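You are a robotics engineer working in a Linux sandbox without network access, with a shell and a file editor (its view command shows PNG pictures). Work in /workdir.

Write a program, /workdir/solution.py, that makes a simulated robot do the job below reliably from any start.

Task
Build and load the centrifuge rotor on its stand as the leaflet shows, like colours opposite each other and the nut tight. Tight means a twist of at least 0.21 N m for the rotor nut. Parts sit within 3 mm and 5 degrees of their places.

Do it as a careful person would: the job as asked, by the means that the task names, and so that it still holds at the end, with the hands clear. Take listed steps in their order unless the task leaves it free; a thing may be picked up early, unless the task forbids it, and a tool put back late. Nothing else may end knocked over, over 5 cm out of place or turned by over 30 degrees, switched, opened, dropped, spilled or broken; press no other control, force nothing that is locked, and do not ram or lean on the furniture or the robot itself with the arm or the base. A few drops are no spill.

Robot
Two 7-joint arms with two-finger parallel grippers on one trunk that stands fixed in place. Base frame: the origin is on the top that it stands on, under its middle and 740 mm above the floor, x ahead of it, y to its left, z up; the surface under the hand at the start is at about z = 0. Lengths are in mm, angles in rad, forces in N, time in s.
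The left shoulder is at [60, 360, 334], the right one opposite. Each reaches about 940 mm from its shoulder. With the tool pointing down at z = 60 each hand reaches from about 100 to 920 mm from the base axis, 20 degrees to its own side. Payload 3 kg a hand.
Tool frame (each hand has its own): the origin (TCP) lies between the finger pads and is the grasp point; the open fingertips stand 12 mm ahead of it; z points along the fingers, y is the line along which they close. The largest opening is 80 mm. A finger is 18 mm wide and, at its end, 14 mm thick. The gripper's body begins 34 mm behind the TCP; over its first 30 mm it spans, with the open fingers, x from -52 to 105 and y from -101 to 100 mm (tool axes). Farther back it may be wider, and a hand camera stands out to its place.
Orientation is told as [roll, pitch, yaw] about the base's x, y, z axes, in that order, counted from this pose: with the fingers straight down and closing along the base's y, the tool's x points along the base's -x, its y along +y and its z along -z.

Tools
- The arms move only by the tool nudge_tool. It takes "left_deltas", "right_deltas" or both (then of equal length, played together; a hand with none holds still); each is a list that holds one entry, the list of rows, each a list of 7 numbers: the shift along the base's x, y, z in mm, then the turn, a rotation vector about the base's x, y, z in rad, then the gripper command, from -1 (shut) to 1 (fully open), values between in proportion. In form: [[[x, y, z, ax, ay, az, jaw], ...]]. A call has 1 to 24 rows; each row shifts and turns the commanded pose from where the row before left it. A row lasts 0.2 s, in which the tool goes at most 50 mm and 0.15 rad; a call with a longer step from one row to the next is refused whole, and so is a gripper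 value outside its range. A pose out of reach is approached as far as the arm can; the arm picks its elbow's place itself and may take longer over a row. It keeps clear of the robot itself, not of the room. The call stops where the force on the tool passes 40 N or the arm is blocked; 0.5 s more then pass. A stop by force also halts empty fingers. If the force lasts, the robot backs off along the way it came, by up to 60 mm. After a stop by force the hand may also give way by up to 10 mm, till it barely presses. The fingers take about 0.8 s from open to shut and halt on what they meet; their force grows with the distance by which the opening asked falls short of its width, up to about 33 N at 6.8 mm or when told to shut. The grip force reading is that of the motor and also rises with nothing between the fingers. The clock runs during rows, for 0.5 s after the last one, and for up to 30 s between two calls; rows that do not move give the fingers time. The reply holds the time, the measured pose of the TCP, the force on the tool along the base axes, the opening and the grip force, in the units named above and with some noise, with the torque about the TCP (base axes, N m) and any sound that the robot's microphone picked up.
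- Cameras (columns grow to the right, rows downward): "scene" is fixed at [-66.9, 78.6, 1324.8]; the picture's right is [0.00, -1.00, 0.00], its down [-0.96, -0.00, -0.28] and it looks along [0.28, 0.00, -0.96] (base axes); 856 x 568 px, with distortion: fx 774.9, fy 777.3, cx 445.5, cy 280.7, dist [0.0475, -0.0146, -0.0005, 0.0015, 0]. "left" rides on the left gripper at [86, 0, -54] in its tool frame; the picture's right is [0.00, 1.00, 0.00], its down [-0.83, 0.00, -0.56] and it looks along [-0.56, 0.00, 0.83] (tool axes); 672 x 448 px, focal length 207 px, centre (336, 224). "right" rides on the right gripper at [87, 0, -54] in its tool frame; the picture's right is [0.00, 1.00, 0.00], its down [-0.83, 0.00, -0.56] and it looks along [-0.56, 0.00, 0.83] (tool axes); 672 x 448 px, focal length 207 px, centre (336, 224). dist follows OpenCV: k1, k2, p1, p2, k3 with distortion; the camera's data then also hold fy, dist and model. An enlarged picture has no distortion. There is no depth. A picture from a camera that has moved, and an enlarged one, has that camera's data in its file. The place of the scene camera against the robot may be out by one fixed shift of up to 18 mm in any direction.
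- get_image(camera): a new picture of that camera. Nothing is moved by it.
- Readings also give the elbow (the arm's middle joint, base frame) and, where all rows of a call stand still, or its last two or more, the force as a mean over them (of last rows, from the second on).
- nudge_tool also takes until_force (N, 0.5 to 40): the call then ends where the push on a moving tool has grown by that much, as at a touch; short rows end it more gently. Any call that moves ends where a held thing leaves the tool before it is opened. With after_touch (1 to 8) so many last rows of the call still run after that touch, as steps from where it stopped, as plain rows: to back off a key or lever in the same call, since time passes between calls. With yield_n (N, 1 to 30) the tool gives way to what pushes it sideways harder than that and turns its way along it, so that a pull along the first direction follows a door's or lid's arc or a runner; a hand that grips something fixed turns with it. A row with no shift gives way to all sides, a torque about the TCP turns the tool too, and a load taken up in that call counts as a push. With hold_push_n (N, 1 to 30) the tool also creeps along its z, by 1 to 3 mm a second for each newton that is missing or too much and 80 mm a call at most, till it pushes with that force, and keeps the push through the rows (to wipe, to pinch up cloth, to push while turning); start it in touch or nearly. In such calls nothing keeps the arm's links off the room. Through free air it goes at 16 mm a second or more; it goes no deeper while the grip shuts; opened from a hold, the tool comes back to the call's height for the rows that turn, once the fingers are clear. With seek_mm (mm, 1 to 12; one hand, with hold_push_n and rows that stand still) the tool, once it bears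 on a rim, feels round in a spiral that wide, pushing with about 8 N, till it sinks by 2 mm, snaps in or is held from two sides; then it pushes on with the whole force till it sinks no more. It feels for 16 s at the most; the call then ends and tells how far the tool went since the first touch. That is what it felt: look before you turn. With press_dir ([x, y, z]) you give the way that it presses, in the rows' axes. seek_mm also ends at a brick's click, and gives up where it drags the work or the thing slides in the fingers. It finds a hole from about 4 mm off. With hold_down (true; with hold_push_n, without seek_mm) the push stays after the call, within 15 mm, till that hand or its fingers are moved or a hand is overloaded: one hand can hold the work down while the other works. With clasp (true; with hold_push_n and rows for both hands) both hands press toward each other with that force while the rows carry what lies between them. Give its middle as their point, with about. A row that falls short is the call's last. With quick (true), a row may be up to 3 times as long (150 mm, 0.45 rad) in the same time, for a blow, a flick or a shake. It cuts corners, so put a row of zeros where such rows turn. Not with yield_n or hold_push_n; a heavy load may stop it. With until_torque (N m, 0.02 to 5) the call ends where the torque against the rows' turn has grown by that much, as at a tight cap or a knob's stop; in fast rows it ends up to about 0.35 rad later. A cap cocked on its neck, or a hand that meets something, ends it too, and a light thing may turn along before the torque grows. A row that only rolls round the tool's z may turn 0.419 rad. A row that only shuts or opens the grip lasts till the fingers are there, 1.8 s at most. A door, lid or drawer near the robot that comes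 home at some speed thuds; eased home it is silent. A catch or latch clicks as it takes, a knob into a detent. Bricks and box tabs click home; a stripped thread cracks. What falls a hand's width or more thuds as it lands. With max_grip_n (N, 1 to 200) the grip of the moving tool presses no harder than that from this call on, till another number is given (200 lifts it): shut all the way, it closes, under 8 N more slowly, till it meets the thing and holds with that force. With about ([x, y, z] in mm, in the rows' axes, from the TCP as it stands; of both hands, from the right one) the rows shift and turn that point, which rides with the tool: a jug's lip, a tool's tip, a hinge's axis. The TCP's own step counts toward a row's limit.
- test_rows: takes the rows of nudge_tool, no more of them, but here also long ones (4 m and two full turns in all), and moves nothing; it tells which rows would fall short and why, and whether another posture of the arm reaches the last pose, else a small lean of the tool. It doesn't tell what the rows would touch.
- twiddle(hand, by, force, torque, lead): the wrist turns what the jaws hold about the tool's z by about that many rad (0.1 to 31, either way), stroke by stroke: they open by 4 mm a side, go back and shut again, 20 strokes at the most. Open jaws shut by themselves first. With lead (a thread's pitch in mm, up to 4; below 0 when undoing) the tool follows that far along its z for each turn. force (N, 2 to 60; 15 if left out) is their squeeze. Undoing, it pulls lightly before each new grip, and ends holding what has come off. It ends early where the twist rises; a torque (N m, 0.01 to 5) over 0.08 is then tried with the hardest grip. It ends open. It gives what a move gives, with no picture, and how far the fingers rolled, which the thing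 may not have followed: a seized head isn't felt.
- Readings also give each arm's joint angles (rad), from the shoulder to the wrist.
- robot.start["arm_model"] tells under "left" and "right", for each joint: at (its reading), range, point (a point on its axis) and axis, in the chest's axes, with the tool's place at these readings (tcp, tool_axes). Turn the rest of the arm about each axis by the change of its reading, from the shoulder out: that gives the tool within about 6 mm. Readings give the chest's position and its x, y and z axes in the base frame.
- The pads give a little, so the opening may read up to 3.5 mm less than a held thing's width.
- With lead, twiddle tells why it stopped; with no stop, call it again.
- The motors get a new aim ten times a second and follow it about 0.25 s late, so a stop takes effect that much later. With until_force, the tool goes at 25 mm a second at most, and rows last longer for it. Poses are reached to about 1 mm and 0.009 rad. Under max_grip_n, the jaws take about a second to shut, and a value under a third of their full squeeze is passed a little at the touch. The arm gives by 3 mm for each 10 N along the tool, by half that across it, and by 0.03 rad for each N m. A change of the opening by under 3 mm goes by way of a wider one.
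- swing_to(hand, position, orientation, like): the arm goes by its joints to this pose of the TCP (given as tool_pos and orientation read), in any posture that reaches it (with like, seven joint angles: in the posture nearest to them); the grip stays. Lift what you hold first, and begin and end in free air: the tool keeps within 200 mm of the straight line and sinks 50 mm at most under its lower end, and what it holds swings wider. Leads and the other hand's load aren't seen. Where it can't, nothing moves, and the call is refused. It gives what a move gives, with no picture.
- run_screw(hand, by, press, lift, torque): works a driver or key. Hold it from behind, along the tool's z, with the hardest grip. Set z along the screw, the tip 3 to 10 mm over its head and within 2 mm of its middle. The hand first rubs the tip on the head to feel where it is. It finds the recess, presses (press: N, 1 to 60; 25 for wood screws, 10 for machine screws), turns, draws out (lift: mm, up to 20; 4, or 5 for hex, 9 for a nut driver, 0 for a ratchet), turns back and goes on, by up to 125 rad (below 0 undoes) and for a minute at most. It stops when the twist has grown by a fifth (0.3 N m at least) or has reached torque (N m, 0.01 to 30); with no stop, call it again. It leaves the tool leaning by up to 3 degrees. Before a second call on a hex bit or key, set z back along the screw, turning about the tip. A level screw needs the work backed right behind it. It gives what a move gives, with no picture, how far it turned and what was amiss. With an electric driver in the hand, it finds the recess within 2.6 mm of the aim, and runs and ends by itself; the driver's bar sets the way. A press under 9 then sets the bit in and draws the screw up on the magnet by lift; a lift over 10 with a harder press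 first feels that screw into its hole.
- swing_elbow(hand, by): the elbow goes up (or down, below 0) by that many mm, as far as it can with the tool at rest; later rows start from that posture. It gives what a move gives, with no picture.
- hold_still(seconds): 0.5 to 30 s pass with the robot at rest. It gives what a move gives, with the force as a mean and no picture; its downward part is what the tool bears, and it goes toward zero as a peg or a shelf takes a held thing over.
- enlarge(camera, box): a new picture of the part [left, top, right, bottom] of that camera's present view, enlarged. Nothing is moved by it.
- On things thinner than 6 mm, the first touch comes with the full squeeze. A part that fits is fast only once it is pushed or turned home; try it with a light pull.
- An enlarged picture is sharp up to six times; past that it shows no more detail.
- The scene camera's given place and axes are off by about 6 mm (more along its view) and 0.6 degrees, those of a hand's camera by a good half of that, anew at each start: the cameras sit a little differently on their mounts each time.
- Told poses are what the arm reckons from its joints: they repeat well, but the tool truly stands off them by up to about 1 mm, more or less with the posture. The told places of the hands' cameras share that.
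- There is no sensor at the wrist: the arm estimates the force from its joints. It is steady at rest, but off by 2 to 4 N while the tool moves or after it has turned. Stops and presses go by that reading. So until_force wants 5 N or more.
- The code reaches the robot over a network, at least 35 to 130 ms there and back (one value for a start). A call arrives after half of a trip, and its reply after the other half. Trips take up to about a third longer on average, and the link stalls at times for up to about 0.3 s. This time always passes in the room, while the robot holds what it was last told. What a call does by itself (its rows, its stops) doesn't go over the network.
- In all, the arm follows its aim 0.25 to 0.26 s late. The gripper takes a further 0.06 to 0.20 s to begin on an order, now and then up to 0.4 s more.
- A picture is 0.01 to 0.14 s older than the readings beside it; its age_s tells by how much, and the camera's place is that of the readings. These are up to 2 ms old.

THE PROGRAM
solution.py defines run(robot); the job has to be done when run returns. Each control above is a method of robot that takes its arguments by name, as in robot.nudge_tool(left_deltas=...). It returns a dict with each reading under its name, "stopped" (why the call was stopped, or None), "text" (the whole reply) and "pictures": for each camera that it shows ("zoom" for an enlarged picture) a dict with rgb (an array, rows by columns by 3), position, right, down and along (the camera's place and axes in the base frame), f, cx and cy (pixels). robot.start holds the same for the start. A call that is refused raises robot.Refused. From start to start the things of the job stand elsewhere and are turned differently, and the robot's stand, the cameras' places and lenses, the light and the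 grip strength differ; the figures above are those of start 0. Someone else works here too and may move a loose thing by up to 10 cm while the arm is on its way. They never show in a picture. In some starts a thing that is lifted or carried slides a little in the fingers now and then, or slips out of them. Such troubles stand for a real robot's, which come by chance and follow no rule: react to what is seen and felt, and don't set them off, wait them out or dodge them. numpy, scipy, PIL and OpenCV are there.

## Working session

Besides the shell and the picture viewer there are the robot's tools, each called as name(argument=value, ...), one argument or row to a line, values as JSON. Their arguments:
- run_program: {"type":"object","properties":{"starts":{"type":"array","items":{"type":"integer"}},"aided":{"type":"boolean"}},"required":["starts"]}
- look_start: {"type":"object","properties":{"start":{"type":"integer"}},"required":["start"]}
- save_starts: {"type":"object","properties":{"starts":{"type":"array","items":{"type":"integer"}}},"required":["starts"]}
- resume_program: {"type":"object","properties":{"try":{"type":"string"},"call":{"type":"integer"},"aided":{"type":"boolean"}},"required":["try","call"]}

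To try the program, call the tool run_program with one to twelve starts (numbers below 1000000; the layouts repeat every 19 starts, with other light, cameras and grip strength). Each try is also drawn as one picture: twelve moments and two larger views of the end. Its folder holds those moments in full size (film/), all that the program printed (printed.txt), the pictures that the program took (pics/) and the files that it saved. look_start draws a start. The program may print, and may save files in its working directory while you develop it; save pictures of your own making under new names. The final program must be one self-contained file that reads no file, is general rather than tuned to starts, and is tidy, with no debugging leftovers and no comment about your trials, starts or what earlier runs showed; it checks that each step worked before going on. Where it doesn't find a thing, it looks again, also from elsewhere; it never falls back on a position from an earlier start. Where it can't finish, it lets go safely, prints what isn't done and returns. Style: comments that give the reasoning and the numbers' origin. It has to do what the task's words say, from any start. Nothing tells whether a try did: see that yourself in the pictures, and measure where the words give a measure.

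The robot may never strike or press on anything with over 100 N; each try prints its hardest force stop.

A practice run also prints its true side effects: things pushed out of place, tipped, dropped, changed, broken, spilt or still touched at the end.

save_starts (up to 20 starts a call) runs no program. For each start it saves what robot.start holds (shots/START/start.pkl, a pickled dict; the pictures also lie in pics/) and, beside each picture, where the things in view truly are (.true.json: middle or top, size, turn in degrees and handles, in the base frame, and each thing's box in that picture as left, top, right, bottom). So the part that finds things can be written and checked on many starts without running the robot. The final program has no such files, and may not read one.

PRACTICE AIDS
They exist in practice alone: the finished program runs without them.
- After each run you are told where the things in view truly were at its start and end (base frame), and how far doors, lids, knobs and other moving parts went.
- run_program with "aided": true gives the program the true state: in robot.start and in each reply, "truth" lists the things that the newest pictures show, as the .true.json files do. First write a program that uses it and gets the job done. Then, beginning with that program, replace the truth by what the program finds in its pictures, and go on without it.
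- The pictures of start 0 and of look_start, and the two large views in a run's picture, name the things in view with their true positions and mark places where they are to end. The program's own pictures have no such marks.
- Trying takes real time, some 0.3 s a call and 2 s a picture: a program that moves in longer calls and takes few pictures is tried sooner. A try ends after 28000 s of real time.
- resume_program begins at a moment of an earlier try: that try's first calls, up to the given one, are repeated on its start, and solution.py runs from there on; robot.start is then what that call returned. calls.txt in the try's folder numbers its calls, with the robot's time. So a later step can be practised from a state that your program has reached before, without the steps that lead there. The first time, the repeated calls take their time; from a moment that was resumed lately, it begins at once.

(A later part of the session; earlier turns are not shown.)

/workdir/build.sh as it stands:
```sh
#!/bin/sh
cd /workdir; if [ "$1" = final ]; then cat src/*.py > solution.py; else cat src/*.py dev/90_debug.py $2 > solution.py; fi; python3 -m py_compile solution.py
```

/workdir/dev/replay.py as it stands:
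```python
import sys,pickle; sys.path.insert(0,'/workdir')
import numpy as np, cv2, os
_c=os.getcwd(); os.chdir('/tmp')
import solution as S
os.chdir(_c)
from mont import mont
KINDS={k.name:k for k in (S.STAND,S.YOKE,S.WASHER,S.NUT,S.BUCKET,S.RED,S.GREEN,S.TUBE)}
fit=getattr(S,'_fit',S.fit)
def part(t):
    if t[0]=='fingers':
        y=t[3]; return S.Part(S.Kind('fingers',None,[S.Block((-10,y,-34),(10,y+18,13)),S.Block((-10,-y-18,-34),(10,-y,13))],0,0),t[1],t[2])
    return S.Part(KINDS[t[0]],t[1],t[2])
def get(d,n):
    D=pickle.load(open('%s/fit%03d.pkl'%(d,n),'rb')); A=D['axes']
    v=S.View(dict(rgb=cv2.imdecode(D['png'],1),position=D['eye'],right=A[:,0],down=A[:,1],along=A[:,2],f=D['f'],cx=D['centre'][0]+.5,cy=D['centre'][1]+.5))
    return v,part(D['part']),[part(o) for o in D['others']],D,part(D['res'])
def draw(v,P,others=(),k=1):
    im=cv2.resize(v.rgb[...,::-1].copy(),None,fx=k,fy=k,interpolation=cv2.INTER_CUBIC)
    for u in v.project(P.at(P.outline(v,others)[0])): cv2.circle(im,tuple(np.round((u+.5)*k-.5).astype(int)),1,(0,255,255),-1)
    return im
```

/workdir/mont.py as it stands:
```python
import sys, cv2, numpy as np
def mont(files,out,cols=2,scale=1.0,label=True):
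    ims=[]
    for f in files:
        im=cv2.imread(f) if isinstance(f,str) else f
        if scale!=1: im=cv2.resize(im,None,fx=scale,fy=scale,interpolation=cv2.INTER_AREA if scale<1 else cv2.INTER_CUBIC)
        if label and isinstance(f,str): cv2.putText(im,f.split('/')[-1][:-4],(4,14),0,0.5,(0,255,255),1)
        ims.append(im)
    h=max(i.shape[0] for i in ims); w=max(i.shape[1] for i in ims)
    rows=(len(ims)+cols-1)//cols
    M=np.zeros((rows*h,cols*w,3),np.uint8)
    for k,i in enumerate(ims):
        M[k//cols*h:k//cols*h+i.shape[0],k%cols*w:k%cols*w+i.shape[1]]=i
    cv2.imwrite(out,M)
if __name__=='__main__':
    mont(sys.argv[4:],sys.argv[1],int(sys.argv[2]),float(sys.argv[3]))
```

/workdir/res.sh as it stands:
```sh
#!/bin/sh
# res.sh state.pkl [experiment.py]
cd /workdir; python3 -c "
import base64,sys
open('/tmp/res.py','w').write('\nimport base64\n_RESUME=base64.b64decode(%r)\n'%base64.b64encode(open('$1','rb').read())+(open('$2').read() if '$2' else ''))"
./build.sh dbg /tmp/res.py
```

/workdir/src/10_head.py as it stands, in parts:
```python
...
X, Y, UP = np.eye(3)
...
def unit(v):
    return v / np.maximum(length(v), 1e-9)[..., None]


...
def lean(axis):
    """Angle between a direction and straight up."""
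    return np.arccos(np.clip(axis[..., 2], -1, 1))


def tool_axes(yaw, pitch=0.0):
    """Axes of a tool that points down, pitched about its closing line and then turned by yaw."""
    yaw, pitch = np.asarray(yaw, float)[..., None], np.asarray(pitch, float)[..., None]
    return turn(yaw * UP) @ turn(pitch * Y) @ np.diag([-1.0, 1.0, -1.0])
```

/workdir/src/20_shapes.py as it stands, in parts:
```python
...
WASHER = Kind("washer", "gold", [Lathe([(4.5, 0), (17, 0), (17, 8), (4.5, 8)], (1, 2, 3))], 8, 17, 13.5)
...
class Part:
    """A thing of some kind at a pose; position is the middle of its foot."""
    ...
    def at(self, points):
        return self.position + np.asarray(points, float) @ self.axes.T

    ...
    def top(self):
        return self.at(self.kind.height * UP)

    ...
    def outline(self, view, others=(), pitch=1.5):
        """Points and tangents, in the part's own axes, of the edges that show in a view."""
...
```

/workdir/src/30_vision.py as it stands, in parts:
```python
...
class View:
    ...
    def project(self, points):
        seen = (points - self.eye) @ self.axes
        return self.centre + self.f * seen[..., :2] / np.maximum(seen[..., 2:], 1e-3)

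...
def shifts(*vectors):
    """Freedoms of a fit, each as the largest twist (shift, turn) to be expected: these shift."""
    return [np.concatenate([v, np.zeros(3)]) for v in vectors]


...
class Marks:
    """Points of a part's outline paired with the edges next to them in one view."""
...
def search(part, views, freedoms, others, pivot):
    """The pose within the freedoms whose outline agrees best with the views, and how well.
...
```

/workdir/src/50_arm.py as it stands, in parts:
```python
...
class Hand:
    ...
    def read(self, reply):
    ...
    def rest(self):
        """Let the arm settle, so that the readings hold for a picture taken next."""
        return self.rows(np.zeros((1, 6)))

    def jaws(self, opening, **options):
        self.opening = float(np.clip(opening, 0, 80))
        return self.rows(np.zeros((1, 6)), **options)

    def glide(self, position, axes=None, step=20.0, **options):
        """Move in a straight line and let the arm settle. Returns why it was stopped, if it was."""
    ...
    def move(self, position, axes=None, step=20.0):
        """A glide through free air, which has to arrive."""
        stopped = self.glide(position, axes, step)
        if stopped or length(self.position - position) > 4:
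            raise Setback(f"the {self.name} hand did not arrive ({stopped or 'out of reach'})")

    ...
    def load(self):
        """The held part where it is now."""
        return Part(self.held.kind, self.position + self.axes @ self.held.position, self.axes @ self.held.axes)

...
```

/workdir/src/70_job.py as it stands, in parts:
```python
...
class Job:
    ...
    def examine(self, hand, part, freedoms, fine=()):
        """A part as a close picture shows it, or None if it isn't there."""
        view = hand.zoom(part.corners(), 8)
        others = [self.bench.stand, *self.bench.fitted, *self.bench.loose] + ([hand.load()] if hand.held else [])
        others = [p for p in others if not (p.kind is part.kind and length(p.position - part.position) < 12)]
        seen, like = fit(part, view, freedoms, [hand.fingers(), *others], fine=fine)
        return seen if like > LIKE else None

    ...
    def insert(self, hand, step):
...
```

```bash
cd /workdir; grep -v glide runs/019_start19/log.txt | cut -c1-210 | grep -v PRINT
```

```text
[81] calibrate right [365.51, 89.9, 0.0] 0.06 cpu 4.27
[118] calibrate left [365.06, 89.97, 0.0] -0.09 cpu 4.45
[118] look_around mounts [[-1.1, 2.0, 0.8, 0.3, -6.9, -3.3], [-1.1, 1.5, -4.7, -2.6, 1.9, 0.9]] [('yoke', 301, 298), ('bucke', 436, -189), ('bucke', 129, -62), ('bucke', 402, -32), ('bucke', 520, -190), ('tube'
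[118] STEP 0 yoke call 88
[118] plan_pick yoke [300.57, 297.54, -0.0] right yaw 75.0 lean 0.0 [1.22, 0.8, 0.0, 1.56, 0.0, 0.77, -0.09] cpu 0.37
[144]   fit 13 yoke 0.72 top [301.53, 297.68, 28.0] d [0.96, 0.15, 0.0] turn [0.0, 0.0, -0.13]
[155] plan_put held [-0.4, 0.17, 24.6] [0.97, 0.19, 0.0, 2.23, -0.0, 0.72, -0.74] cpu 0.02
[161]   fit 14 yoke 0.56 top [365.71, 89.09, 192.6] d [0.12, -0.43, -0.2] turn [-0.0, 0.0, -0.04]
[161] check_grip held [0.05, 0.11, 24.8] tilt 0.11 cpu 0.9
[161]   fit 15 stand 0.62 top [365.39, 89.98, 146.16] d [0.1, 0.04, 0.16] turn [0.0, 0.0, 0.14]
[172]   fit 16 yoke 0.63 top [365.28, 90.5, 127.79] d [-0.0, 0.57, -0.21] turn [0.0, 0.0, 0.0]
[172] STEP 1 washer call 113
[172] plan_pick washer [524.86, 399.48, 0.0] left yaw -90.0 lean 0.0 [-0.08, 0.34, -0.0, 2.49, 0.0, 0.31, -1.66] cpu 0.16
[186]   fit 17 washer 0.59 top [524.96, 400.24, 8.0] d [0.09, 0.76, 0.0] turn [0.0, 0.0, 0.0]
[193] plan_put held [0.41, 0.11, 13.3] [0.72, -0.14, 0.0, 2.69, -0.01, 0.59, -0.06] cpu 0.06
[201]   fit 18 washer 0.61 top [366.45, 89.02, 171.3] d [1.04, -1.23, -1.3] turn [-0.28, -0.27, -0.0]
[201] check_grip held [-1.25, -0.01, 14.6] tilt 0.53 cpu 0.34
[201]   fit 19 yoke 0.68 top [365.55, 90.21, 127.76] d [0.26, 0.28, -0.24] turn [0.0, 0.0, -0.18]
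[211]   fit 20 washer 0.82 top [365.19, 90.0, 134.99] d [-0.09, 0.07, -1.01] turn [0.0, 0.0, 0.0]
[211] STEP 2 nut call 140
[211] plan_pick nut [476.13, 179.57, 0.0] left yaw -135.0 lean 0.0 [0.41, 0.31, -0.0, 2.54, 0.0, 0.3, -1.95] cpu 0.29
[220]   fit 21 nut 0.72 top [476.32, 180.4, 16.0] d [0.19, 0.83, 0.0] turn [0.0, 0.0, 0.0]
[228] plan_put held [0.29, 0.45, 15.2] [0.73, -0.14, 0.0, 2.69, -0.01, 0.6, -0.05] cpu 0.04
[235]   fit 22 nut 0.67 top [365.29, 89.24, 179.64] d [-0.02, -0.78, -0.46] turn [-0.42, -0.43, -0.0]
[235] check_grip held [-0.42, -0.11, 15.66] tilt 0.92 cpu 0.32
[235]   fit 23 yoke 0.69 top [365.28, 90.18, 127.15] d [0.0, 0.24, -0.85] turn [0.0, 0.0, -0.18]
[428]   STOP left the twist at the wrist rose to the torque asked for [364.7, 90.2, 149.5] F [-1.1, -1.4, -1.5] w 45.0 []
[430]   fit 24 nut 0.78 top [364.99, 91.11, 152.67] d [-0.29, 1.17, 0.67] turn [0.0, 0.0, 0.0]
[430] STEP 3 bucket call 169
[430] plan_pick bucket [402.14, -31.9, 0.0] right yaw 90.0 lean 0.0 [0.76, 0.15, -0.0, 2.49, -0.0, 0.51, -0.81] cpu 0.4
[440]   fit 25 bucket 0.55 top [402.37, -31.92, 85.0] d [0.23, -0.02, 0.0] turn [0.0, 0.0, 0.0]
[448] plan_put held [0.9, -0.65, 87.6] [0.89, 0.24, -0.0, 2.07, 0.0, 0.83, 0.1] cpu 0.08
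[453]   fit 26 bucket 0.63 top [428.82, 91.3, 212.31] d [0.27, 1.01, -0.59] turn [0.23, -0.24, -0.0]
[453] check_grip held [-0.5, -0.12, 88.18] tilt 0.3 cpu 0.54
[453]   fit 27 yoke 0.7 top [365.09, 90.43, 127.64] d [-0.19, 0.5, -0.36] turn [0.0, 0.0, -0.66]
[463]   fit 28 bucket 0.63 top [428.2, 89.28, 120.83] d [-0.08, -0.8, -1.17] turn [0.0, 0.0, 0.0]
[463] STEP 4 bucket call 192
[463] plan_pick bucket [129.19, -61.57, 0.0] left yaw -75.0 lean 0.0 [-0.12, 0.48, 1.41, 2.58, -0.83, 0.66, 0.69] cpu 1.91
[475]   fit 29 bucket 0.56 top [129.5, -61.78, 85.0] d [0.31, -0.21, 0.0] turn [0.0, 0.0, 0.0]
[483] plan_put held [-0.22, -0.52, 86.5] [0.59, -0.35, 0.0, 2.78, -0.0, 0.71, -0.19] cpu 0.08
[495]   fit 30 bucket 0.63 top [365.58, 152.98, 211.91] d [1.02, -0.22, -1.29] turn [-0.17, -0.17, -0.0]
[495] check_grip held [-1.45, 0.04, 87.79] tilt 0.35 cpu 0.57
[495]   fit 31 yoke 0.71 top [364.58, 90.24, 127.42] d [-0.7, 0.3, -0.58] turn [0.0, 0.0, -0.88]
[505]   fit 32 bucket 0.69 top [365.49, 153.44, 121.13] d [0.35, 0.51, -0.87] turn [0.0, 0.0, 0.0]
[505] STEP 5 bucket call 217
[505] plan_pick bucket [435.69, -188.64, 0.0] left yaw -60.0 lean 0.0 [0.97, 0.6, 0.0, 1.75, 0.0, 0.79, -0.08] cpu 0.28
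[517]   fit 33 bucket 0.6 top [436.32, -188.96, 85.0] d [0.63, -0.32, 0.0] turn [0.0, 0.0, 0.0]
[524] plan_put held [-0.23, 0.47, 87.4] [0.84, -0.38, -0.0, 2.8, 0.0, 0.71, 0.06] cpu 0.09
[533]   fit 34 bucket 0.65 top [302.77, 88.87, 211.84] d [0.47, -1.0, -1.26] turn [-0.45, -0.45, -0.0]
[533] check_grip held [-2.22, 0.09, 88.66] tilt 0.64 cpu 0.57
[533]   fit 35 yoke 0.68 top [365.06, 90.06, 127.38] d [-0.22, 0.12, -0.62] turn [0.0, 0.0, -0.84]
[543]   fit 36 bucket 0.61 top [301.75, 91.13, 120.75] d [-0.53, 1.33, -1.25] turn [0.0, 0.0, 0.0]
[543] STEP 6 bucket call 242
[543] plan_pick bucket [520.33, -189.91, 0.0] right yaw 45.0 lean 0.0 [0.35, 0.18, -0.0, 2.43, -0.0, 0.53, -0.43] cpu 0.31
[555]   fit 37 bucket 0.57 top [520.66, -189.92, 85.0] d [0.34, -0.01, 0.0] turn [0.0, 0.0, 0.0]
[563] plan_put held [0.06, -0.05, 86.4] [0.9, 0.01, -0.0, 2.39, 0.01, 0.74, 0.11] cpu 0.08
[568]   fit 38 bucket 0.59 top [366.18, 27.83, 211.96] d [1.12, 0.85, -0.94] turn [0.34, -0.34, -0.0]
[568] check_grip held [-2.04, -0.24, 87.33] tilt 0.69 cpu 0.54
[568]   fit 39 yoke 0.71 top [365.06, 90.78, 127.48] d [-0.23, 0.84, -0.52] turn [0.0, 0.0, -0.69]
[578]   fit 40 bucket 0.6 top [364.66, 28.24, 120.99] d [-0.76, 1.3, -1.01] turn [0.0, 0.0, 0.0]
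[578] STEP 7 red adapter call 267
[578] plan_pick red adapter [492.31, 7.28, 0.0] right yaw -225.0 lean 0.0 [0.7, 0.44, -0.0, 2.15, 0.0, 0.55, -1.65] cpu 0.27
[586]   fit 41 red adapter 0.72 top [492.5, 7.12, 46.0] d [0.19, -0.15, 0.0] turn [0.0, 0.0, 0.0]
[592] plan_put held [-0.3, 0.08, 48.1] [1.03, 0.32, -0.0, 2.04, -0.0, 0.78, -0.01] cpu 0.07
[599]   fit 42 red adapter 0.79 top [365.35, 153.36, 185.33] d [0.41, 0.49, -0.57] turn [-0.12, 0.07, -0.0]
[599] check_grip held [-0.82, -0.02, 48.67] tilt 0.33 cpu 0.41
[599]   fit 43 bucket 0.55 top [365.65, 154.3, 121.09] d [0.51, 1.36, -0.91] turn [0.0, 0.0, 0.0]
[607]   fit 44 red adapter 0.84 top [365.42, 155.09, 133.52] d [0.28, 2.15, -0.48] turn [0.0, 0.0, 0.0]
[607] STEP 8 red adapter call 289
[607] plan_pick red adapter [283.34, -57.44, 0.0] right yaw 60.0 lean 0.0 [0.93, 0.06, -0.0, 2.8, -0.0, 0.29, -0.11] cpu 0.43
[614]   fit 45 red adapter 0.69 top [283.93, -57.08, 46.0] d [0.59, 0.36, 0.0] turn [0.0, 0.0, 0.0]
[622] plan_put held [0.58, 0.44, 48.0] [0.9, 0.06, -0.0, 2.41, -0.0, 0.67, 0.11] cpu 0.06
[627]   fit 46 red adapter 0.72 top [366.27, 27.87, 184.96] d [0.69, 0.17, -0.64] turn [0.01, -0.01, -0.0]
[627] check_grip held [-0.04, 0.07, 48.64] tilt 0.01 cpu 0.41
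[627]   fit 47 bucket 0.61 top [364.47, 28.25, 121.03] d [-0.96, 1.31, -0.97] turn [0.0, 0.0, 0.0]
[635]   fit 48 red adapter 0.79 top [364.55, 28.82, 133.78] d [-0.88, 1.88, -0.22] turn [0.0, 0.0, 0.0]
[635] STEP 9 green adapter call 312
[635] plan_pick green adapter [250.0, 15.0, 0.0] right yaw 30.0 lean 0.0 [1.1, 0.15, -0.0, 2.66, -0.0, 0.34, 0.58] cpu 0.35
[641]   fit 49 green adapter 0.74 top [250.49, 15.14, 46.0] d [0.49, 0.14, 0.0] turn [0.0, 0.0, 0.0]
[648] plan_put held [-0.2, 0.83, 48.1] [0.88, 0.28, 0.0, 2.09, 0.0, 0.77, 0.09] cpu 0.09
[654]   fit 50 green adapter 0.72 top [429.96, 89.68, 185.59] d [1.31, -0.06, -0.71] turn [0.06, -0.06, -0.0]
[654] check_grip held [-1.14, -0.15, 48.81] tilt 0.19 cpu 0.46
[654]   fit 51 bucket 0.58 top [428.08, 89.43, 121.25] d [-0.2, -0.64, -0.75] turn [0.0, 0.0, 0.0]
[662]   fit 52 green adapter 0.81 top [427.92, 88.92, 133.55] d [-0.36, -1.15, -0.45] turn [0.0, 0.0, 0.0]
[662] STEP 10 green adapter call 335
[662] plan_pick green adapter [157.31, -174.09, 0.0] left yaw -90.0 lean 0.0 [1.04, 0.41, 0.34, 2.24, -0.27, 0.53, 0.01] cpu 1.16
[674]   fit 53 green adapter 0.72 top [157.93, -174.16, 46.0] d [0.62, -0.07, 0.0] turn [0.0, 0.0, 0.0]
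[681] plan_put held [-0.06, -0.87, 48.4] [0.84, -0.3, -0.0, 2.83, -0.0, 0.62, 0.05] cpu 0.08
[688]   fit 54 green adapter 0.76 top [303.58, 89.75, 185.4] d [1.28, 0.17, -0.9] turn [0.07, 0.06, 0.0]
[688] check_grip held [-0.76, 0.16, 49.3] tilt 0.21 cpu 0.46
[688]   fit 55 bucket 0.59 top [301.45, 91.46, 121.26] d [-0.83, 1.67, -0.74] turn [0.0, 0.0, 0.0]
[696]   fit 56 green adapter 0.84 top [300.66, 91.09, 133.29] d [-1.63, 1.29, -0.71] turn [0.0, 0.0, 0.0]
[696] STEP 11 tube call 358
[696] plan_pick tube [481.28, 285.31, 4.0] right yaw 90.0 lean 0.0 [0.99, 0.91, 0.0, 1.1, 0.0, 1.13, -0.58] cpu 0.54
[706]   fit 57 tube 0.33 top [481.71, 286.28, 124.0] d [0.42, 0.96, 0.0] turn [0.0, 0.0, 0.0]
[756] look_around mounts [[-1.1, 2.0, 0.8, 0.3, -6.9, -3.3], [-1.1, 1.5, -4.7, -2.6, 1.9, 0.9]] [('tube', 468, 332), ('tube', 481, 285)] stand [365.28, 89.94, 0.0] cpu 5.78
[756] STEP 11 tube call 403
[756] plan_pick tube [480.94, 285.29, 4.0] right yaw 90.0 lean 0.0 [0.99, 0.91, 0.0, 1.1, 0.0, 1.13, -0.58] cpu 0.43
[768]   fit 58 tube 0.3 top [482.17, 286.53, 124.0] d [1.23, 1.23, 0.0] turn [0.0, 0.0, 0.0]
[818] look_around mounts [[-1.1, 2.0, 0.8, 0.3, -6.9, -3.3], [-1.1, 1.5, -4.7, -2.6, 1.9, 0.9]] [('tube', 468, 332), ('tube', 482, 286)] stand [365.28, 89.94, 0.0] cpu 5.61
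[818] STEP 11 tube call 447
[818] plan_pick tube [481.6, 285.88, 4.0] right yaw 90.0 lean 0.0 [0.99, 0.92, 0.0, 1.1, 0.0, 1.13, -0.58] cpu 0.47
[831]   fit 59 tube 0.29 top [482.12, 286.67, 124.0] d [0.52, 0.8, 0.0] turn [0.0, 0.0, 0.0]
```

```bash
cd /workdir; grep -v glide runs/019_start23/log.txt | cut -c1-230 | tail -32; echo; grep -v glide runs/019_start25/log.txt | cut -c1-230 | grep -v "fit.*\(yoke\|bucket\|adapter\)" | grep -v "plan_put\|STEP"; ls runs/019_start25/*.jpg | tail -4;  python3 mont.py v/a.png 2 1 runs/019_start19/fit057.jpg $(ls runs/019_start25/fit*.jpg | tail -1) runs/019_start19/fit024.jpg runs/019_start19/fit055.jpg
```

```text
[546] plan_put held [-0.38, 0.59, 48.2] [0.7, -0.19, 0.0, 2.71, -0.0, 0.62, -0.08] cpu 0.09
[553]   fit 42 red adapter 0.68 top [366.03, 102.39, 186.21] d [0.28, -0.99, -0.39] turn [0.04, 0.04, -0.0]
[553] check_grip held [-1.23, 0.09, 48.59] tilt 0.17 cpu 0.42
[553]   fit 43 bucket 0.58 top [365.75, 102.92, 121.25] d [0.21, 0.11, -0.75] turn [0.0, 0.0, 0.0]
[559]   STOP left stopped in row 9 (left hand): the force on the tool changed by as much as was asked; the commanded pose now lies on the row's line, as far along as the tool got [365.0, 103.2, 135.8] F [-3.2, 2.3, 0.7] w 33.5 []
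[561]   fit 44 red adapter 0.79 top [365.9, 102.67, 133.66] d [0.36, -0.13, -0.34] turn [0.0, 0.0, 0.0]
[561] STEP 8 red adapter call 284
[561] plan_pick red adapter [211.85, -181.26, 0.0] left yaw -75.0 lean 0.0 [1.3, 0.43, -0.0, 2.17, 0.0, 0.54, -0.01] cpu 0.39
[568]   fit 45 red adapter 0.74 top [211.42, -181.33, 46.0] d [-0.43, -0.06, 0.0] turn [0.0, 0.0, 0.0]
[574] plan_put held [-0.42, -0.09, 47.9] [0.9, 0.05, 0.0, 2.42, 0.0, 0.67, 0.11] cpu 0.08
[581]   fit 46 red adapter 0.74 top [366.27, -23.96, 185.22] d [0.63, -0.2, -0.59] turn [-0.04, -0.04, 0.0]
[581] check_grip held [-1.06, 0.21, 48.49] tilt 0.06 cpu 0.39
[581]   fit 47 bucket 0.62 top [365.84, -23.03, 121.29] d [0.24, 0.16, -0.71] turn [0.0, 0.0, 0.0]
[589]   fit 48 red adapter 0.87 top [365.37, -23.07, 133.49] d [-0.23, 0.13, -0.51] turn [0.0, 0.0, 0.0]
[589] STEP 9 green adapter call 306
[589] plan_pick green adapter [177.4, 97.56, 0.0] right yaw -255.0 lean 0.0 [0.73, 0.29, 0.54, 2.48, -0.36, 0.43, -0.25] cpu 1.24
[602]   fit 49 green adapter 0.69 top [176.87, 98.14, 46.0] d [-0.53, 0.58, 0.0] turn [0.0, 0.0, 0.0]
[608] plan_put held [-0.11, -0.86, 48.1] [0.83, 0.19, -0.0, 2.23, 0.01, 0.72, 0.03] cpu 0.08
[616]   fit 50 green adapter 0.69 top [429.58, 40.67, 185.62] d [0.63, 1.36, -0.58] turn [-0.08, 0.08, 0.0]
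[616] check_grip held [-1.42, -0.34, 48.68] tilt 0.42 cpu 0.41
[616]   fit 51 bucket 0.55 top [428.32, 39.95, 121.4] d [-0.25, 0.12, -0.6] turn [0.0, 0.0, 0.0]
[624]   fit 52 green adapter 0.78 top [428.28, 39.85, 133.59] d [-0.29, 0.02, -0.41] turn [0.0, 0.0, 0.0]
[624] STEP 10 green adapter call 331
[624] plan_pick green adapter [166.68, -117.51, 0.0] left yaw -90.0 lean 0.0 [0.67, 0.36, 0.62, 2.41, -0.46, 0.48, 0.11] cpu 1.31
[633]   fit 53 green adapter 0.02 top [158.51, -122.23, 46.0] d [-8.17, -4.72, 0.0] turn [0.0, 0.0, 0.0]
[633] PRINT SETBACK things have been moved near the green adapter
[682] look_around mounts [[3.0, -0.4, -3.2, 4.2, 1.8, 0.2], [-5.8, 2.4, -1.0, 5.4, -3.7, 3.2]] [('tube', 484, 285), ('tube', 473, 331), ('green', 132, -195)] stand [365.57, 39.8, 0.0] cpu 7.62
[682] STEP 10 green adapter call 373
[682] plan_pick green adapter [131.71, -194.56, 0.0] left yaw -75.0 lean 0.0 [0.91, 0.49, 0.51, 2.17, -0.43, 0.58, 0.43] cpu 1.21
[699]   fit 54 green adapter 0.73 top [131.92, -195.2, 46.0] d [0.21, -0.64, 0.0] turn [0.0, 0.0, 0.0]
[706] plan_put held [0.04, 0.24, 47.7] [0.92, -0.18, 0.0, 2.7, 0.0, 0.62, 0.13] cpu 0.1
[712] PRINT SETBACK the right arm refuses a posture (it found no way there; nothing moved)

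[77] calibrate right [364.95, 89.72, 0.0] -0.03 cpu 4.25
[112] calibrate left [364.9, 89.92, 0.0] 0.22 cpu 4.1
[112] look_around mounts [[2.3, 0.3, 4.0, -3.6, 0.6, 0.8], [-1.0, 0.9, 0.8, -1.1, -3.5, 4.1]] [('yoke', 348, 271), ('bucke', 460, -52), ('bucke', 408, -224), ('bucke', 380, -77), ('bucke', 251, -224), ('tube', 520, 419), ('tube', 
[112] plan_pick yoke [347.94, 271.31, 0.0] right yaw 60.0 lean 0.0 [1.14, 0.79, -0.0, 1.6, -0.0, 0.76, 0.1] cpu 0.5
[154] check_grip held [-0.12, 0.02, 26.03] tilt 0.25 cpu 0.92
[154]   fit 15 stand 0.62 top [365.04, 89.74, 145.74] d [0.12, -0.08, -0.26] turn [0.0, 0.0, -0.2]
[164] plan_pick washer [358.39, 464.88, 0.0] left yaw 15.0 lean 0.0 [-0.34, 0.09, 0.0, 2.96, -0.0, 0.09, -0.08] cpu 0.26
[178]   fit 17 washer 0.51 top [359.28, 466.0, 8.0] d [0.88, 1.12, 0.0] turn [0.0, 0.0, 0.0]
[193]   fit 18 washer 0.54 top [365.76, 88.63, 171.01] d [0.89, -0.95, -1.09] turn [-0.32, -0.31, 0.0]
[193] check_grip held [-1.71, -0.02, 14.69] tilt 0.52 cpu 0.35
[203]   fit 20 washer 0.78 top [364.78, 89.66, 135.04] d [-0.14, -0.17, -0.96] turn [0.0, 0.0, 0.0]
[203] plan_pick nut [132.38, 87.1, 0.0] right yaw -135.0 lean 0.0 [0.49, 0.48, 0.79, 2.48, -0.84, 0.45, -1.92] cpu 1.81
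[220]   strangers [('nut', [182.0, 45.0, 0.0])]
[220] PRINT SETBACK things have been moved near the nut
[274] look_around mounts [[2.3, 0.3, 4.0, -3.6, 0.6, 0.8], [-1.0, 0.9, 0.8, -1.1, -3.5, 4.1]] [('bucke', 251, -225), ('bucke', 408, -224), ('bucke', 460, -52), ('bucke', 381, -76), ('tube', 520, 420), ('tube', 519, 372), ('red a',
[274] plan_pick nut [182.69, 44.5, 0.0] left yaw 0.0 lean 0.0 [1.2, 0.12, -0.0, 2.89, 0.0, 0.13, 1.2] cpu 0.31
[295]   fit 21 nut 0.69 top [181.45, 45.26, 16.0] d [-1.25, 0.77, 0.0] turn [0.0, 0.0, 0.0]
[307]   fit 22 nut 0.64 top [364.05, 90.49, 180.84] d [-1.12, 0.68, 0.64] turn [0.3, 0.3, 0.0]
[307] check_grip held [1.85, -0.08, 14.46] tilt 0.44 cpu 0.27
[314]   STOP left stopped in row 4 (left hand): the force on the tool changed by as much as was asked; the commanded pose now lies on the row's line, as far along as the tool got [366.2, 88.0, 160.9] F [0.0, -0.1, 2.6] w 29.2 []
[321]   STOP left stopped in row 2 (left hand): it sank and bears again, or is held from two sides; the commanded pose is now the measured one [364.9, 90.1, 158.7] F [0.1, 0.0, -0.8] w 29.2 []
[322] PRINT None [365.0, 90.1, 158.3] [-5.3, -0.2, 3.1] [0.23, -0.18, -0.1] -1.57
[324] PRINT None [365.2, 90.0, 157.8] [-6.1, 2.3, 3.0] [-0.45, -0.27, -0.16] -3.06
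[386] PRINT ['time: 386.1', 'fingers rolled: 15.882', 'strokes: 6'] [364.9, 90.1, 153.5] [-0.15, -0.31, -0.05] ['stopped', 'text', 'time', 'fingers rolled', 'strokes', 'truth', 'pictures']
[450] PRINT ['time: 449.6', 'fingers rolled: 15.708', 'strokes: 6'] [365.3, 89.7, 150.1] [-0.3, -0.05, -0.01] ['stopped', 'text', 'time', 'fingers rolled', 'strokes', 'truth', 'pictures']
[497]   STOP left the twist at the wrist rose to the torque asked for [364.8, 90.4, 148.4] F [-1.5, -0.7, -2.6] w 46.0 []
[497] PRINT ['time: 496.9', 'fingers rolled: 5.009', 'strokes: 5', 'stopped: the twist at the wrist rose to the torque asked for'] [364.8, 90.4, 148.4] [0.01, -0.04, -0.15] ['stopped', 'text', 'time', 'fingers rolled', 'strokes', 
[499]   fit 24 nut 0.77 top [364.6, 91.21, 152.41] d [-0.32, 1.39, 0.41] turn [0.0, 0.0, 0.0]
[499] plan_pick bucket [460.36, -52.32, 0.0] right yaw 15.0 lean 0.0 [0.66, 0.21, -0.0, 2.38, -0.0, 0.54, 0.39] cpu 0.49
[520] check_grip held [-2.25, -0.23, 87.85] tilt 0.71 cpu 0.6
[530] plan_pick bucket [380.74, -76.39, 0.0] right yaw 45.0 lean 0.0 [0.72, 0.04, 0.0, 2.64, -0.0, 0.46, -0.06] cpu 0.49
[550] check_grip held [-1.39, -0.36, 87.93] tilt 0.41 cpu 0.6
[560] plan_pick bucket [251.37, -224.88, 0.0] left yaw -75.0 lean 0.0 [1.25, 0.47, 0.0, 1.97, -0.0, 0.7, -0.05] cpu 0.31
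[583] check_grip held [-3.37, 0.11, 88.86] tilt 0.87 cpu 0.67
[593] plan_pick bucket [408.14, -223.9, 0.0] left yaw -60.0 lean 0.0 [1.03, 0.64, -0.0, 1.68, -0.0, 0.82, -0.01] cpu 0.33
[612] check_grip held [-1.34, 0.01, 88.58] tilt 0.7 cpu 0.57
[620]   STOP left stopped in row 17 (left hand): the force on the tool changed by as much as was asked; the commanded pose now lies on the row's line, as far along as the tool got [364.2, 26.6, 124.2] F [-1.6, -1.8, 2.3] w 43.5 []
[622] plan_pick red adapter [225.67, 89.66, 0.0] right yaw 45.0 lean 12.0 [1.31, 0.25, -0.12, 2.57, -0.37, 0.15, 0.77] cpu 0.4
[644] check_grip held [9.26, 0.24, 49.0] tilt 11.83 cpu 0.4
[652] plan_pick red adapter [303.89, -134.06, 0.0] left yaw -60.0 lean 0.0 [1.11, 0.4, -0.0, 2.22, -0.0, 0.52, 0.06] cpu 0.42
[674] check_grip held [-1.43, -0.19, 49.3] tilt 0.41 cpu 0.44
[679]   STOP left stopped in row 9 (left hand): the force on the tool changed by as much as was asked; the commanded pose now lies on the row's line, as far along as the tool got [363.0, 27.9, 136.2] F [-2.9, -2.1, -0.2] w 34.0 []
[681] plan_pick green adapter [501.27, 67.64, 0.0] right yaw 30.0 lean 12.0 [0.75, 0.62, 0.0, 1.78, 0.06, 0.94, 0.2] cpu 0.36
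[700] check_grip held [-10.63, -0.11, 49.28] tilt 11.6 cpu 0.45
[708] plan_pick green adapter [225.41, -7.45, 0.0] right yaw 60.0 lean 0.0 [1.13, 0.08, 0.0, 2.76, -0.0, 0.3, 0.08] cpu 0.47
[728] check_grip held [0.14, 0.01, 48.35] tilt 0.47 cpu 0.42
[736] plan_pick tube [519.35, 371.88, 4.0] left yaw -60.0 lean 0.0 [-0.03, 0.03, 0.0, 2.53, -0.0, 0.58, -1.07] cpu 0.3
[744]   fit 57 tube 0.32 top [519.09, 372.67, 124.0] d [-0.25, 0.78, 0.0] turn [0.0, 0.0, 0.0]
[744] PRINT SETBACK things have been moved near the tube
[792] look_around mounts [[2.3, 0.3, 4.0, -3.6, 0.6, 0.8], [-1.0, 0.9, 0.8, -1.1, -3.5, 4.1]] [('tube', 520, 420), ('tube', 520, 372)] stand [364.92, 89.82, 0.0] cpu 6.01
[792] plan_pick tube [519.59, 372.23, 4.0] left yaw -75.0 lean 0.0 [-0.03, 0.03, 0.0, 2.53, -0.0, 0.58, -1.34] cpu 0.26
[806]   fit 58 tube 0.33 top [519.84, 371.53, 124.0] d [0.25, -0.69, 0.0] turn [0.0, 0.0, 0.0]
[806] PRINT SETBACK things have been moved near the tube
[850] look_around mounts [[2.3, 0.3, 4.0, -3.6, 0.6, 0.8], [-1.0, 0.9, 0.8, -1.1, -3.5, 4.1]] [('tube', 520, 420), ('tube', 519, 372)] stand [364.92, 89.82, 0.0] cpu 5.2
[850] plan_pick tube [518.76, 372.27, 4.0] left yaw 60.0 lean 0.0 [-0.03, 0.03, -0.0, 2.53, -0.0, 0.58, 1.02] cpu 0.27
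[864]   fit 59 tube 0.27 top [519.79, 372.0, 124.0] d [1.03, -0.27, 0.0] turn [0.0, 0.0, 0.0]
[864] PRINT SETBACK things have been moved near the tube
runs/019_start25/fit057.jpg
runs/019_start25/fit058.jpg
runs/019_start25/fit059.jpg
runs/019_start25/str020.jpg
```

View /workdir/v/a.png

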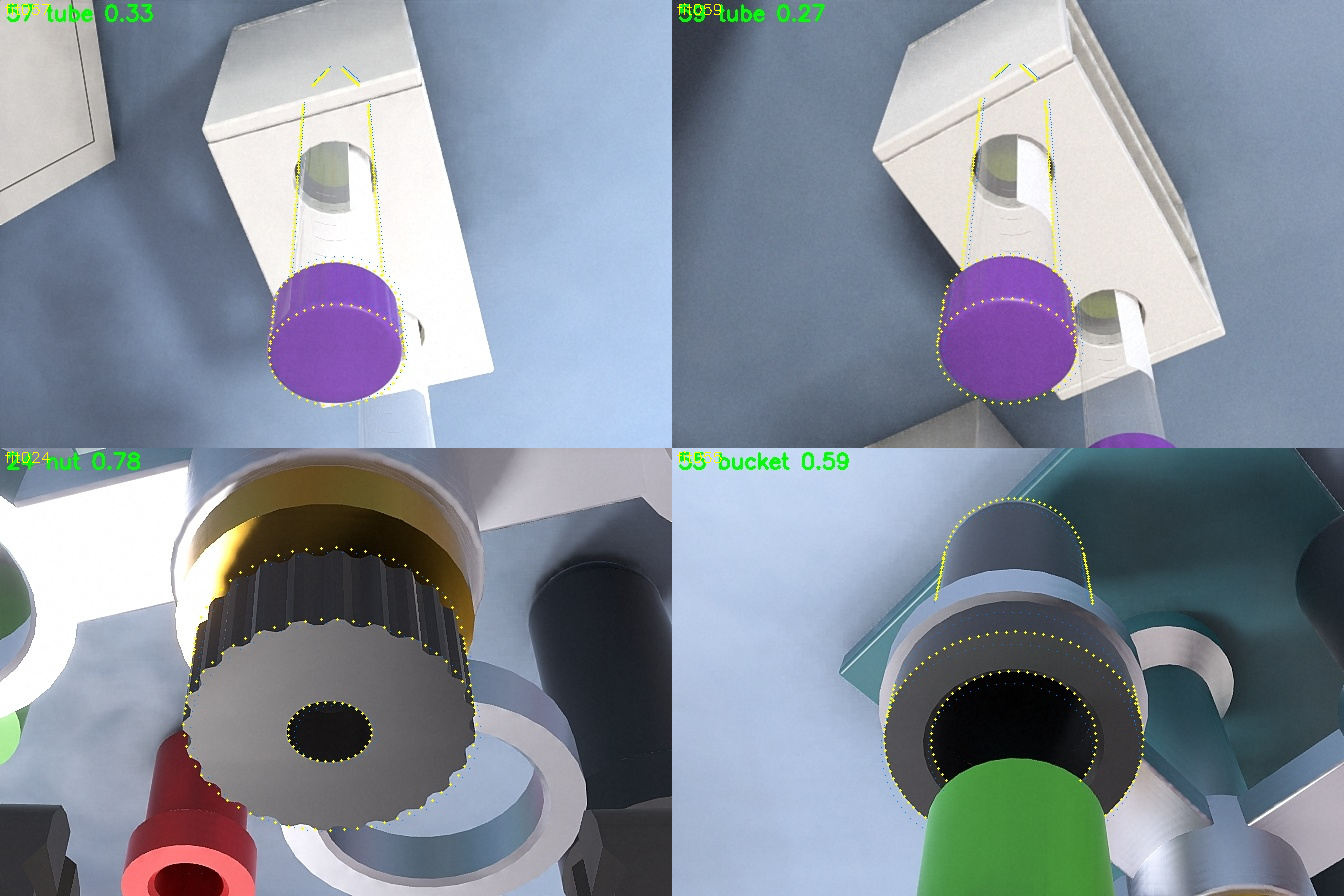

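```bash
cd /workdir; cat > /tmp/e1.py <<'E'
def _experiment(job):
    h=job.hands[0]; h.opening=0
    h.move(h.position+45*UP)
    h.move(np.array([440,250,190.]),tool_axes(0),step=40)
    h.move(np.array([440,250,25.]),step=40); h.glide(np.array([440,250,13.]),step=4,until_force=8)
    P=Part(WASHER,[440,250,0])
    for off in (0,1,2,-1.5,3):
        h.jaws(48); h.rest()
        P=job.examine(h,P,shifts(4*X,4*Y))
        g=P.position+13.5*UP+(off-0.9)*X
        h.move(g+4*UP); h.move(g); 
        P=job.examine(h,P,shifts(4*X,4*Y)); a=P.position-h.position
        h.jaws(0); h.rest()
        P=job.examine(h,P,shifts(4*X,4*Y)); b=P.position-h.position
        print(off,'before',a.round(2),'after',b.round(2),'w',h.width,h.force,h.position,[t['middle'] for t in _ST['seen'] if 'washer' in t['name']][-1:])
E
./res.sh /tmp/s.pkl /tmp/e1.py; python3 -c "
import json;print(json.load(open('shots/0/pics/000_scene.true.json'))[:1] if True else 0)" 2>&1 | cut -c1-400
```

```text
Traceback (most recent call last):
  File "<string>", line 2, in <module>
    import json;print(json.load(open('shots/0/pics/000_scene.true.json'))[:1] if True else 0)
                      ~~~~~~~~~~~~~~~~~~~~~~~~~~~~~~~~~~~~~~~~~~~~~~~~~~~^^^^
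KeyError: slice(None, 1, None)
```

```bash
cd /workdir; head -c 600 shots/0/pics/000_scene.true.json; sed -i "s/,\[t\['middle'\] for t in _ST\['seen'\] if 'washer' in t\['name'\]\]\[-1:\])/)/" /tmp/e1.py; ./res.sh /tmp/s.pkl /tmp/e1.py; tail -2 solution.py
```

```text
{"time_s": 0.0, "things": [{"name": "rotor yoke", "centre": [301.0, 298.0, 14.0], "size": [176.0, 176.0, 28.0], "yaw": -114.0, "tilt": 0, "foot_top_z": [0.0, 28.0], "box": [276, 245, 369, 337]}, {"name": "clamp washer", "centre": [525.0, 400.0, 4.0], "size": [34.0, 34.0, 8.0], "yaw": -90.0, "tilt": 0, "foot_top_z": [0.0, 8.0], "box": [261, 165, 280, 184]}, {"name": "rotor bucket", "centre": [402.0, -32.0, 43.0], "size": [45.0, 45.0, 85.0], "yaw": -156.0, "tilt": 0, "foot_top_z": [0.0, 85.0], "box": [496, 205, 523, 243]}, {"name": "tube adapter", "centre": [284.0, -57.0, 23.0], "size": [35.0, 3        P=job.examine(h,P,shifts(4*X,4*Y)); b=P.position-h.position
        print(off,'before',a.round(2),'after',b.round(2),'w',h.width,h.force,h.position)
```

resume_program(
  try="017_start19",
  call=136,
  aided=true,
)

```text
start 19: the program crashed; ended at 208 s after 5 calls; force stops 1, the hardest at 40 N; side effects: cr washer is still touched; cr holder is still touched; cr tube1 is still touched; picture: runs/020_start19/film.png
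truly, at the start (base frame, mm): rotor yoke middle [301.0, 298.0, 14.0], turned -114.0 degrees; clamp washer middle [525.0, 400.0, 4.0], turned -90.0 degrees; rotor bucket middle [402.0, -32.0, 43.0], turned -156.0 degrees; tube adapter middle [284.0, -57.0, 23.0], turned 170.0 degrees; rotor bucket middle [436.0, -189.0, 43.0], turned 171.0 degrees; tube adapter middle [158.0, -174.0, 23.0], turned -143.0 degrees; rotor bucket middle [520.0, -190.0, 43.0], turned -103.0 degrees; tube adapter middle [492.0, 7.0, 23.0], turned -15.0 degrees; rotor bucket middle [129.0, -62.0, 43.0], turned -133.0 degrees; tube adapter middle [250.0, 15.0, 23.0], turned 54.0 degrees; purple-capped tube middle [482.0, 286.0, 64.0], turned -74.0 degrees; purple-capped tube middle [468.0, 332.0, 64.0], turned -74.0 degrees; rotor nut middle [476.0, 180.0, 8.0], turned 93.0 degrees; tube stand middle [475.0, 309.0, 33.0], turned -74.0 degrees; leaflet middle [638.0, 100.0, 133.0], turned -92.0 degrees; carton of wipes middle [645.0, -290.0, 38.0], turned -90.0 degrees
truly, at the end (base frame, mm): rotor yoke middle [365.0, 90.0, 114.0], turned -90.0 degrees; clamp washer middle [439.0, 251.0, 21.0], turned 0.0 degrees; rotor bucket middle [402.0, -32.0, 43.0], turned -156.0 degrees; tube adapter middle [284.0, -57.0, 23.0], turned 170.0 degrees; rotor bucket middle [436.0, -189.0, 43.0], turned 171.0 degrees; tube adapter middle [158.0, -174.0, 23.0], turned -143.0 degrees; rotor bucket middle [520.0, -190.0, 43.0], turned -103.0 degrees; tube adapter middle [492.0, 7.0, 23.0], turned -15.0 degrees; rotor bucket middle [129.0, -62.0, 43.0], turned -133.0 degrees; tube adapter middle [250.0, 15.0, 23.0], turned 54.0 degrees; purple-capped tube middle [483.0, 287.0, 64.0], turned -72.0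 degrees; purple-capped tube middle [473.0, 333.0, 64.0], turned -71.0 degrees; rotor nut middle [476.0, 180.0, 8.0], turned 93.0 degrees; tube stand middle [478.0, 310.0, 33.0], turned -74.0 degrees; rotor stand middle [365.0, 90.0, 73.0], turned -90.0 degrees; leaflet middle [638.0, 100.0, 133.0], turned -92.0 degrees
Traceback (most recent call last):
  File "solution.py", line 1450, in run
    if _RESUME: return globals().get('_experiment',work)(_resume(robot))
                       ~~~~~~~~~~~~~~~~~~~~~~~~~~~~~~~~~^^^^^^^^^^^^^^^^
  File "solution.py", line 1461, in _experiment
    h.move(np.array([440,250,25.]),step=40); h.glide(np.array([440,250,13.]),step=4,until_force=8)
    ~~~~~~^^^^^^^^^^^^^^^^^^^^^^^^^^^^^^^^^
  File "solution.py", line 839, in move
    raise Setback(f"the {self.name} hand did not arrive ({stopped or 'out of reach'})")
<run_path>.Setback: the left hand did not arrive (stopped in row 6 (left hand): the force on the tool passed its limit at 40 N (the readings are from after the stop); the commanded pose is now the measured one)
```

```bash
cd /workdir; sed -i 's/440,250/320,220/g' /tmp/e1.py; ./res.sh /tmp/s.pkl /tmp/e1.py
```

```text
(no output)
```

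resume_program(
  try="017_start19",
  call=136,
)

```text
start 19: the program ran to its end; ended at 249 s after 51 calls; force stops 0; side effects: cr washer is still touched; picture: runs/021_start19/film.png
truly, at the start (base frame, mm): rotor yoke middle [301.0, 298.0, 14.0], turned -114.0 degrees; clamp washer middle [525.0, 400.0, 4.0], turned -90.0 degrees; rotor bucket middle [402.0, -32.0, 43.0], turned -156.0 degrees; tube adapter middle [284.0, -57.0, 23.0], turned 170.0 degrees; rotor bucket middle [436.0, -189.0, 43.0], turned 171.0 degrees; tube adapter middle [158.0, -174.0, 23.0], turned -143.0 degrees; rotor bucket middle [520.0, -190.0, 43.0], turned -103.0 degrees; tube adapter middle [492.0, 7.0, 23.0], turned -15.0 degrees; rotor bucket middle [129.0, -62.0, 43.0], turned -133.0 degrees; tube adapter middle [250.0, 15.0, 23.0], turned 54.0 degrees; purple-capped tube middle [482.0, 286.0, 64.0], turned -74.0 degrees; purple-capped tube middle [468.0, 332.0, 64.0], turned -74.0 degrees; rotor nut middle [476.0, 180.0, 8.0], turned 93.0 degrees; tube stand middle [475.0, 309.0, 33.0], turned -74.0 degrees; leaflet middle [638.0, 100.0, 133.0], turned -92.0 degrees; carton of wipes middle [645.0, -290.0, 38.0], turned -90.0 degrees
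truly, at the end (base frame, mm): rotor yoke middle [365.0, 90.0, 114.0], turned -90.0 degrees; clamp washer middle [318.0, 222.0, 4.0], turned 0.0 degrees; rotor bucket middle [402.0, -32.0, 43.0], turned -156.0 degrees; tube adapter middle [284.0, -57.0, 23.0], turned 170.0 degrees; rotor bucket middle [436.0, -189.0, 43.0], turned 171.0 degrees; tube adapter middle [158.0, -174.0, 23.0], turned -143.0 degrees; rotor bucket middle [520.0, -190.0, 43.0], turned -103.0 degrees; tube adapter middle [492.0, 7.0, 23.0], turned -15.0 degrees; rotor bucket middle [129.0, -62.0, 43.0], turned -133.0 degrees; tube adapter middle [250.0, 15.0, 23.0], turned 54.0 degrees; purple-capped tube middle [482.0, 286.0, 64.0], turned -74.0 degrees; purple-capped tube middle [468.0, 332.0, 64.0], turned -74.0 degrees; rotor nut middle [476.0, 180.0, 8.0], turned 93.0 degrees; rotor stand middle [365.0, 90.0, 73.0], turned -90.0 degrees; tube stand middle [475.0, 309.0, 33.0], turned -74.0 degrees; leaflet middle [638.0, 100.0, 133.0], turned -92.0 degrees
0 before [  0.88  -0.36 -13.6 ] after [ -0.35  -0.1  -13.6 ] w 33.1 [1.  0.1 0. ] [316.9 220.8  13.6]
1 before [  0.02  -0.32 -13.8 ] after [ -1.27  -0.11 -13.7 ] w 33.1 [0.3 0.1 1.3] [317.6 221.   13.7]
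2 before [ -1.     0.32 -13.3 ] after [ -2.29  -0.18 -13.2 ] w 33.1 [ 0.6 -0.4  0.3] [318.6 221.1  13.2]
-1.5 before [  2.06  -0.32 -13.5 ] after [  0.9   -0.23 -13.6 ] w 33.1 [1.5 1.7 0.2] [315.6 221.4  13.6]
3 before [ -1.59  -0.25 -13.5 ] after [ -2.75  -0.19 -13.5 ] w 33.1 [0.5 0.3 0.5] [319.5 221.7  13.5]
```

```bash
cd /workdir; cat > dev/tune.py <<'E'
import sys,glob,re; sys.path.insert(0,'dev')
from replay import *
from scipy.optimize import least_squares
name=sys.argv[1]; runs=sys.argv[2:]
K=KINDS[name]; data=[]
for d in runs:
    L=open(d+'/log.txt').read().split('\n')
    for l in L:
        m=re.search(r'fit (\d+) (.*?) (\S+) top',l)
        if m and m.group(2)==name and float(m.group(3))>0.25:
            v,p,o,D,r=get(d,int(m.group(1))); data.append((v,p,o,D,r))
print(len(data))
lat=K.solids[0]
rows=[]; 
for k,(v,p,o,D,r) in enumerate(data):
    # true height = prior's height
    P=S.Part(K,r.position,np.eye(3) if S.lean(p.axes[:,2])<0.03 else r.axes)
    P=S.Part(K,r.top-K.height*P.axes[:,2],P.axes)
    pts,tan=r.outline(v,o); mk=S.Marks(v,r,(pts,tan),3)
    ray=S.unit(r.top-v.eye); P.position+=ray*(p.top[2]-r.top[2])/ray[2]
    rad=np.hypot(pts[:,0],pts[:,1]); grp=[(round(a,1),round(z,1)) if abs(t[2])<.5 else (round(a),'side') for a,z,t in zip(rad,pts[:,2],tan)]
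    rows.append((v,P,pts,mk,grp,rad))
G=sorted({g for r in rows for g in r[4] if sum(x[4].count(g) for x in rows)>40},key=str)
def res(x):
    out=[]
    for k,(v,P,pts,mk,grp,rad) in enumerate(rows):
        idx=np.array([G.index(g) if g in G else -1 for g in grp]); ok=idx>=0
        q=pts.copy(); q[:,:2]*=(1+x[2*idx]/rad)[:,None]; q[:,2]+=x[2*idx+1]
        w=P.at(q)+[*x[2*len(G)+3*k:][:3]]
        m=((v.project(w)-mk.edge)*mk.normal).sum(-1)
        out+= [(mk.weight*np.sign(m)*np.sqrt(np.log1p(m**2)))[ok],[x[2*len(G)+3*k+2]*8]]
    out.append([x[2*i+1]*(300 if g[1] in('side',max(h[1] for h in G if h[1]!='side')) else 5) for i,g in enumerate(G)])
    return np.concatenate(out)
x=least_squares(res,np.zeros(2*len(G)+3*len(rows)),max_nfev=15).x
for i,g in enumerate(G): print(g,'dr %.2f dz %.2f'%(x[2*i],x[2*i+1]),sum(r[4].count(g) for r in rows))
print('dz',x[2*len(G)+2::3].round(1))
E
for k in washer nut bucket "red adapter" "green adapter" tube; do echo $k; python3 dev/tune.py "$k" runs/019_start*; done
```

```text
washer
9
(17, 'side') dr -0.17 dz -0.00 60
(np.float64(17.0), np.float64(0.0)) dr -0.18 dz 0.10 185
(np.float64(17.0), np.float64(8.0)) dr -0.16 dz 0.00 583
(np.float64(4.5), np.float64(8.0)) dr -0.02 dz -0.00 255
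dz [-0.1  0.1 -0.1  0.3  0.1 -0.  -0.1  0.  -0.1]
nut
9
(15, 'side') dr 0.11 dz -0.00 84
(np.float64(14.7), np.float64(16.0)) dr 0.10 dz -0.00 506
(np.float64(14.7), np.float64(4.6)) dr 0.01 dz 0.16 246
(np.float64(4.2), np.float64(16.0)) dr 0.10 dz 0.00 288
dz [-0.   0.   0.  -0.   0.1  0.1 -0.1  0.1 -0.1]
bucket
47
(18, 'side') dr -0.60 dz -0.00 2464
(22, 'side') dr -0.21 dz -0.00 521
(23, 'side') dr -0.18 dz -0.00 51
(np.float64(14.5), np.float64(83.5)) dr -0.08 dz 0.35 2613
(np.float64(18.0), np.float64(3.0)) dr -0.67 dz 1.33 1623
(np.float64(22.5), np.float64(73.0)) dr -0.16 dz 0.33 1001
(np.float64(22.5), np.float64(85.0)) dr -0.14 dz 0.00 3923
dz [-0.   0.1 -0.4 -0.2  0.4 -0.1 -0.1  1.  -0.4 -0.1 -0.2 -0.2 -0.1 -0.
 -0.   0.1  0.   0.1 -0.2 -0.   1.2  0.1  0.   0.3  0.   0.1  1.1 -0.
  0.2  0.   0.1 -0.3  0.3 -0.3 -0.4  0.8 -0.3 -0.4  0.3 -0.4 -0.2  1.
 -0.3 -0.2 -0.1 -0.2  0. ]
red adapter
18
(14, 'side') dr 0.00 dz -0.00 358
(18, 'side') dr -0.08 dz 0.00 184
(np.float64(14.0), np.float64(1.0)) dr 0.02 dz 0.82 347
(np.float64(17.5), np.float64(34.0)) dr -0.12 dz 0.33 476
(np.float64(17.5), np.float64(46.0)) dr -0.10 dz 0.00 1206
(np.float64(9.1), np.float64(44.5)) dr -0.04 dz 0.05 673
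dz [-0.2 -0.   0.  -0.2  0.8  0.2 -0.1  0.   0.2 -0.1  0.2 -0.  -0.2  0.4
 -0.5 -0.3  0.7 -0.2]
green adapter
16
(14, 'side') dr 0.01 dz -0.00 296
(18, 'side') dr -0.06 dz 0.00 177
(np.float64(14.0), np.float64(1.0)) dr 0.01 dz 0.76 312
(np.float64(17.5), np.float64(34.0)) dr -0.10 dz 0.38 399
(np.float64(17.5), np.float64(46.0)) dr -0.11 dz 0.00 1074
(np.float64(6.1), np.float64(44.5)) dr -0.02 dz 0.08 512
dz [-0.1  0.6  0.  -0.3  0.1 -0.2 -0.2  0.   0.  -0.1 -0.1  0.9 -0.2 -0.4
  0.7 -0.2]
tube
6
(11, 'side') dr -0.01 dz -0.00 84
(8, 'side') dr -0.21 dz 0.00 633
(np.float64(11.0), np.float64(108.0)) dr -0.07 dz 0.52 142
(np.float64(11.0), np.float64(119.5)) dr -0.19 dz -0.00 276
dz [ 0.1 -0.1 -0.   0.1 -0.  -0.1]
```

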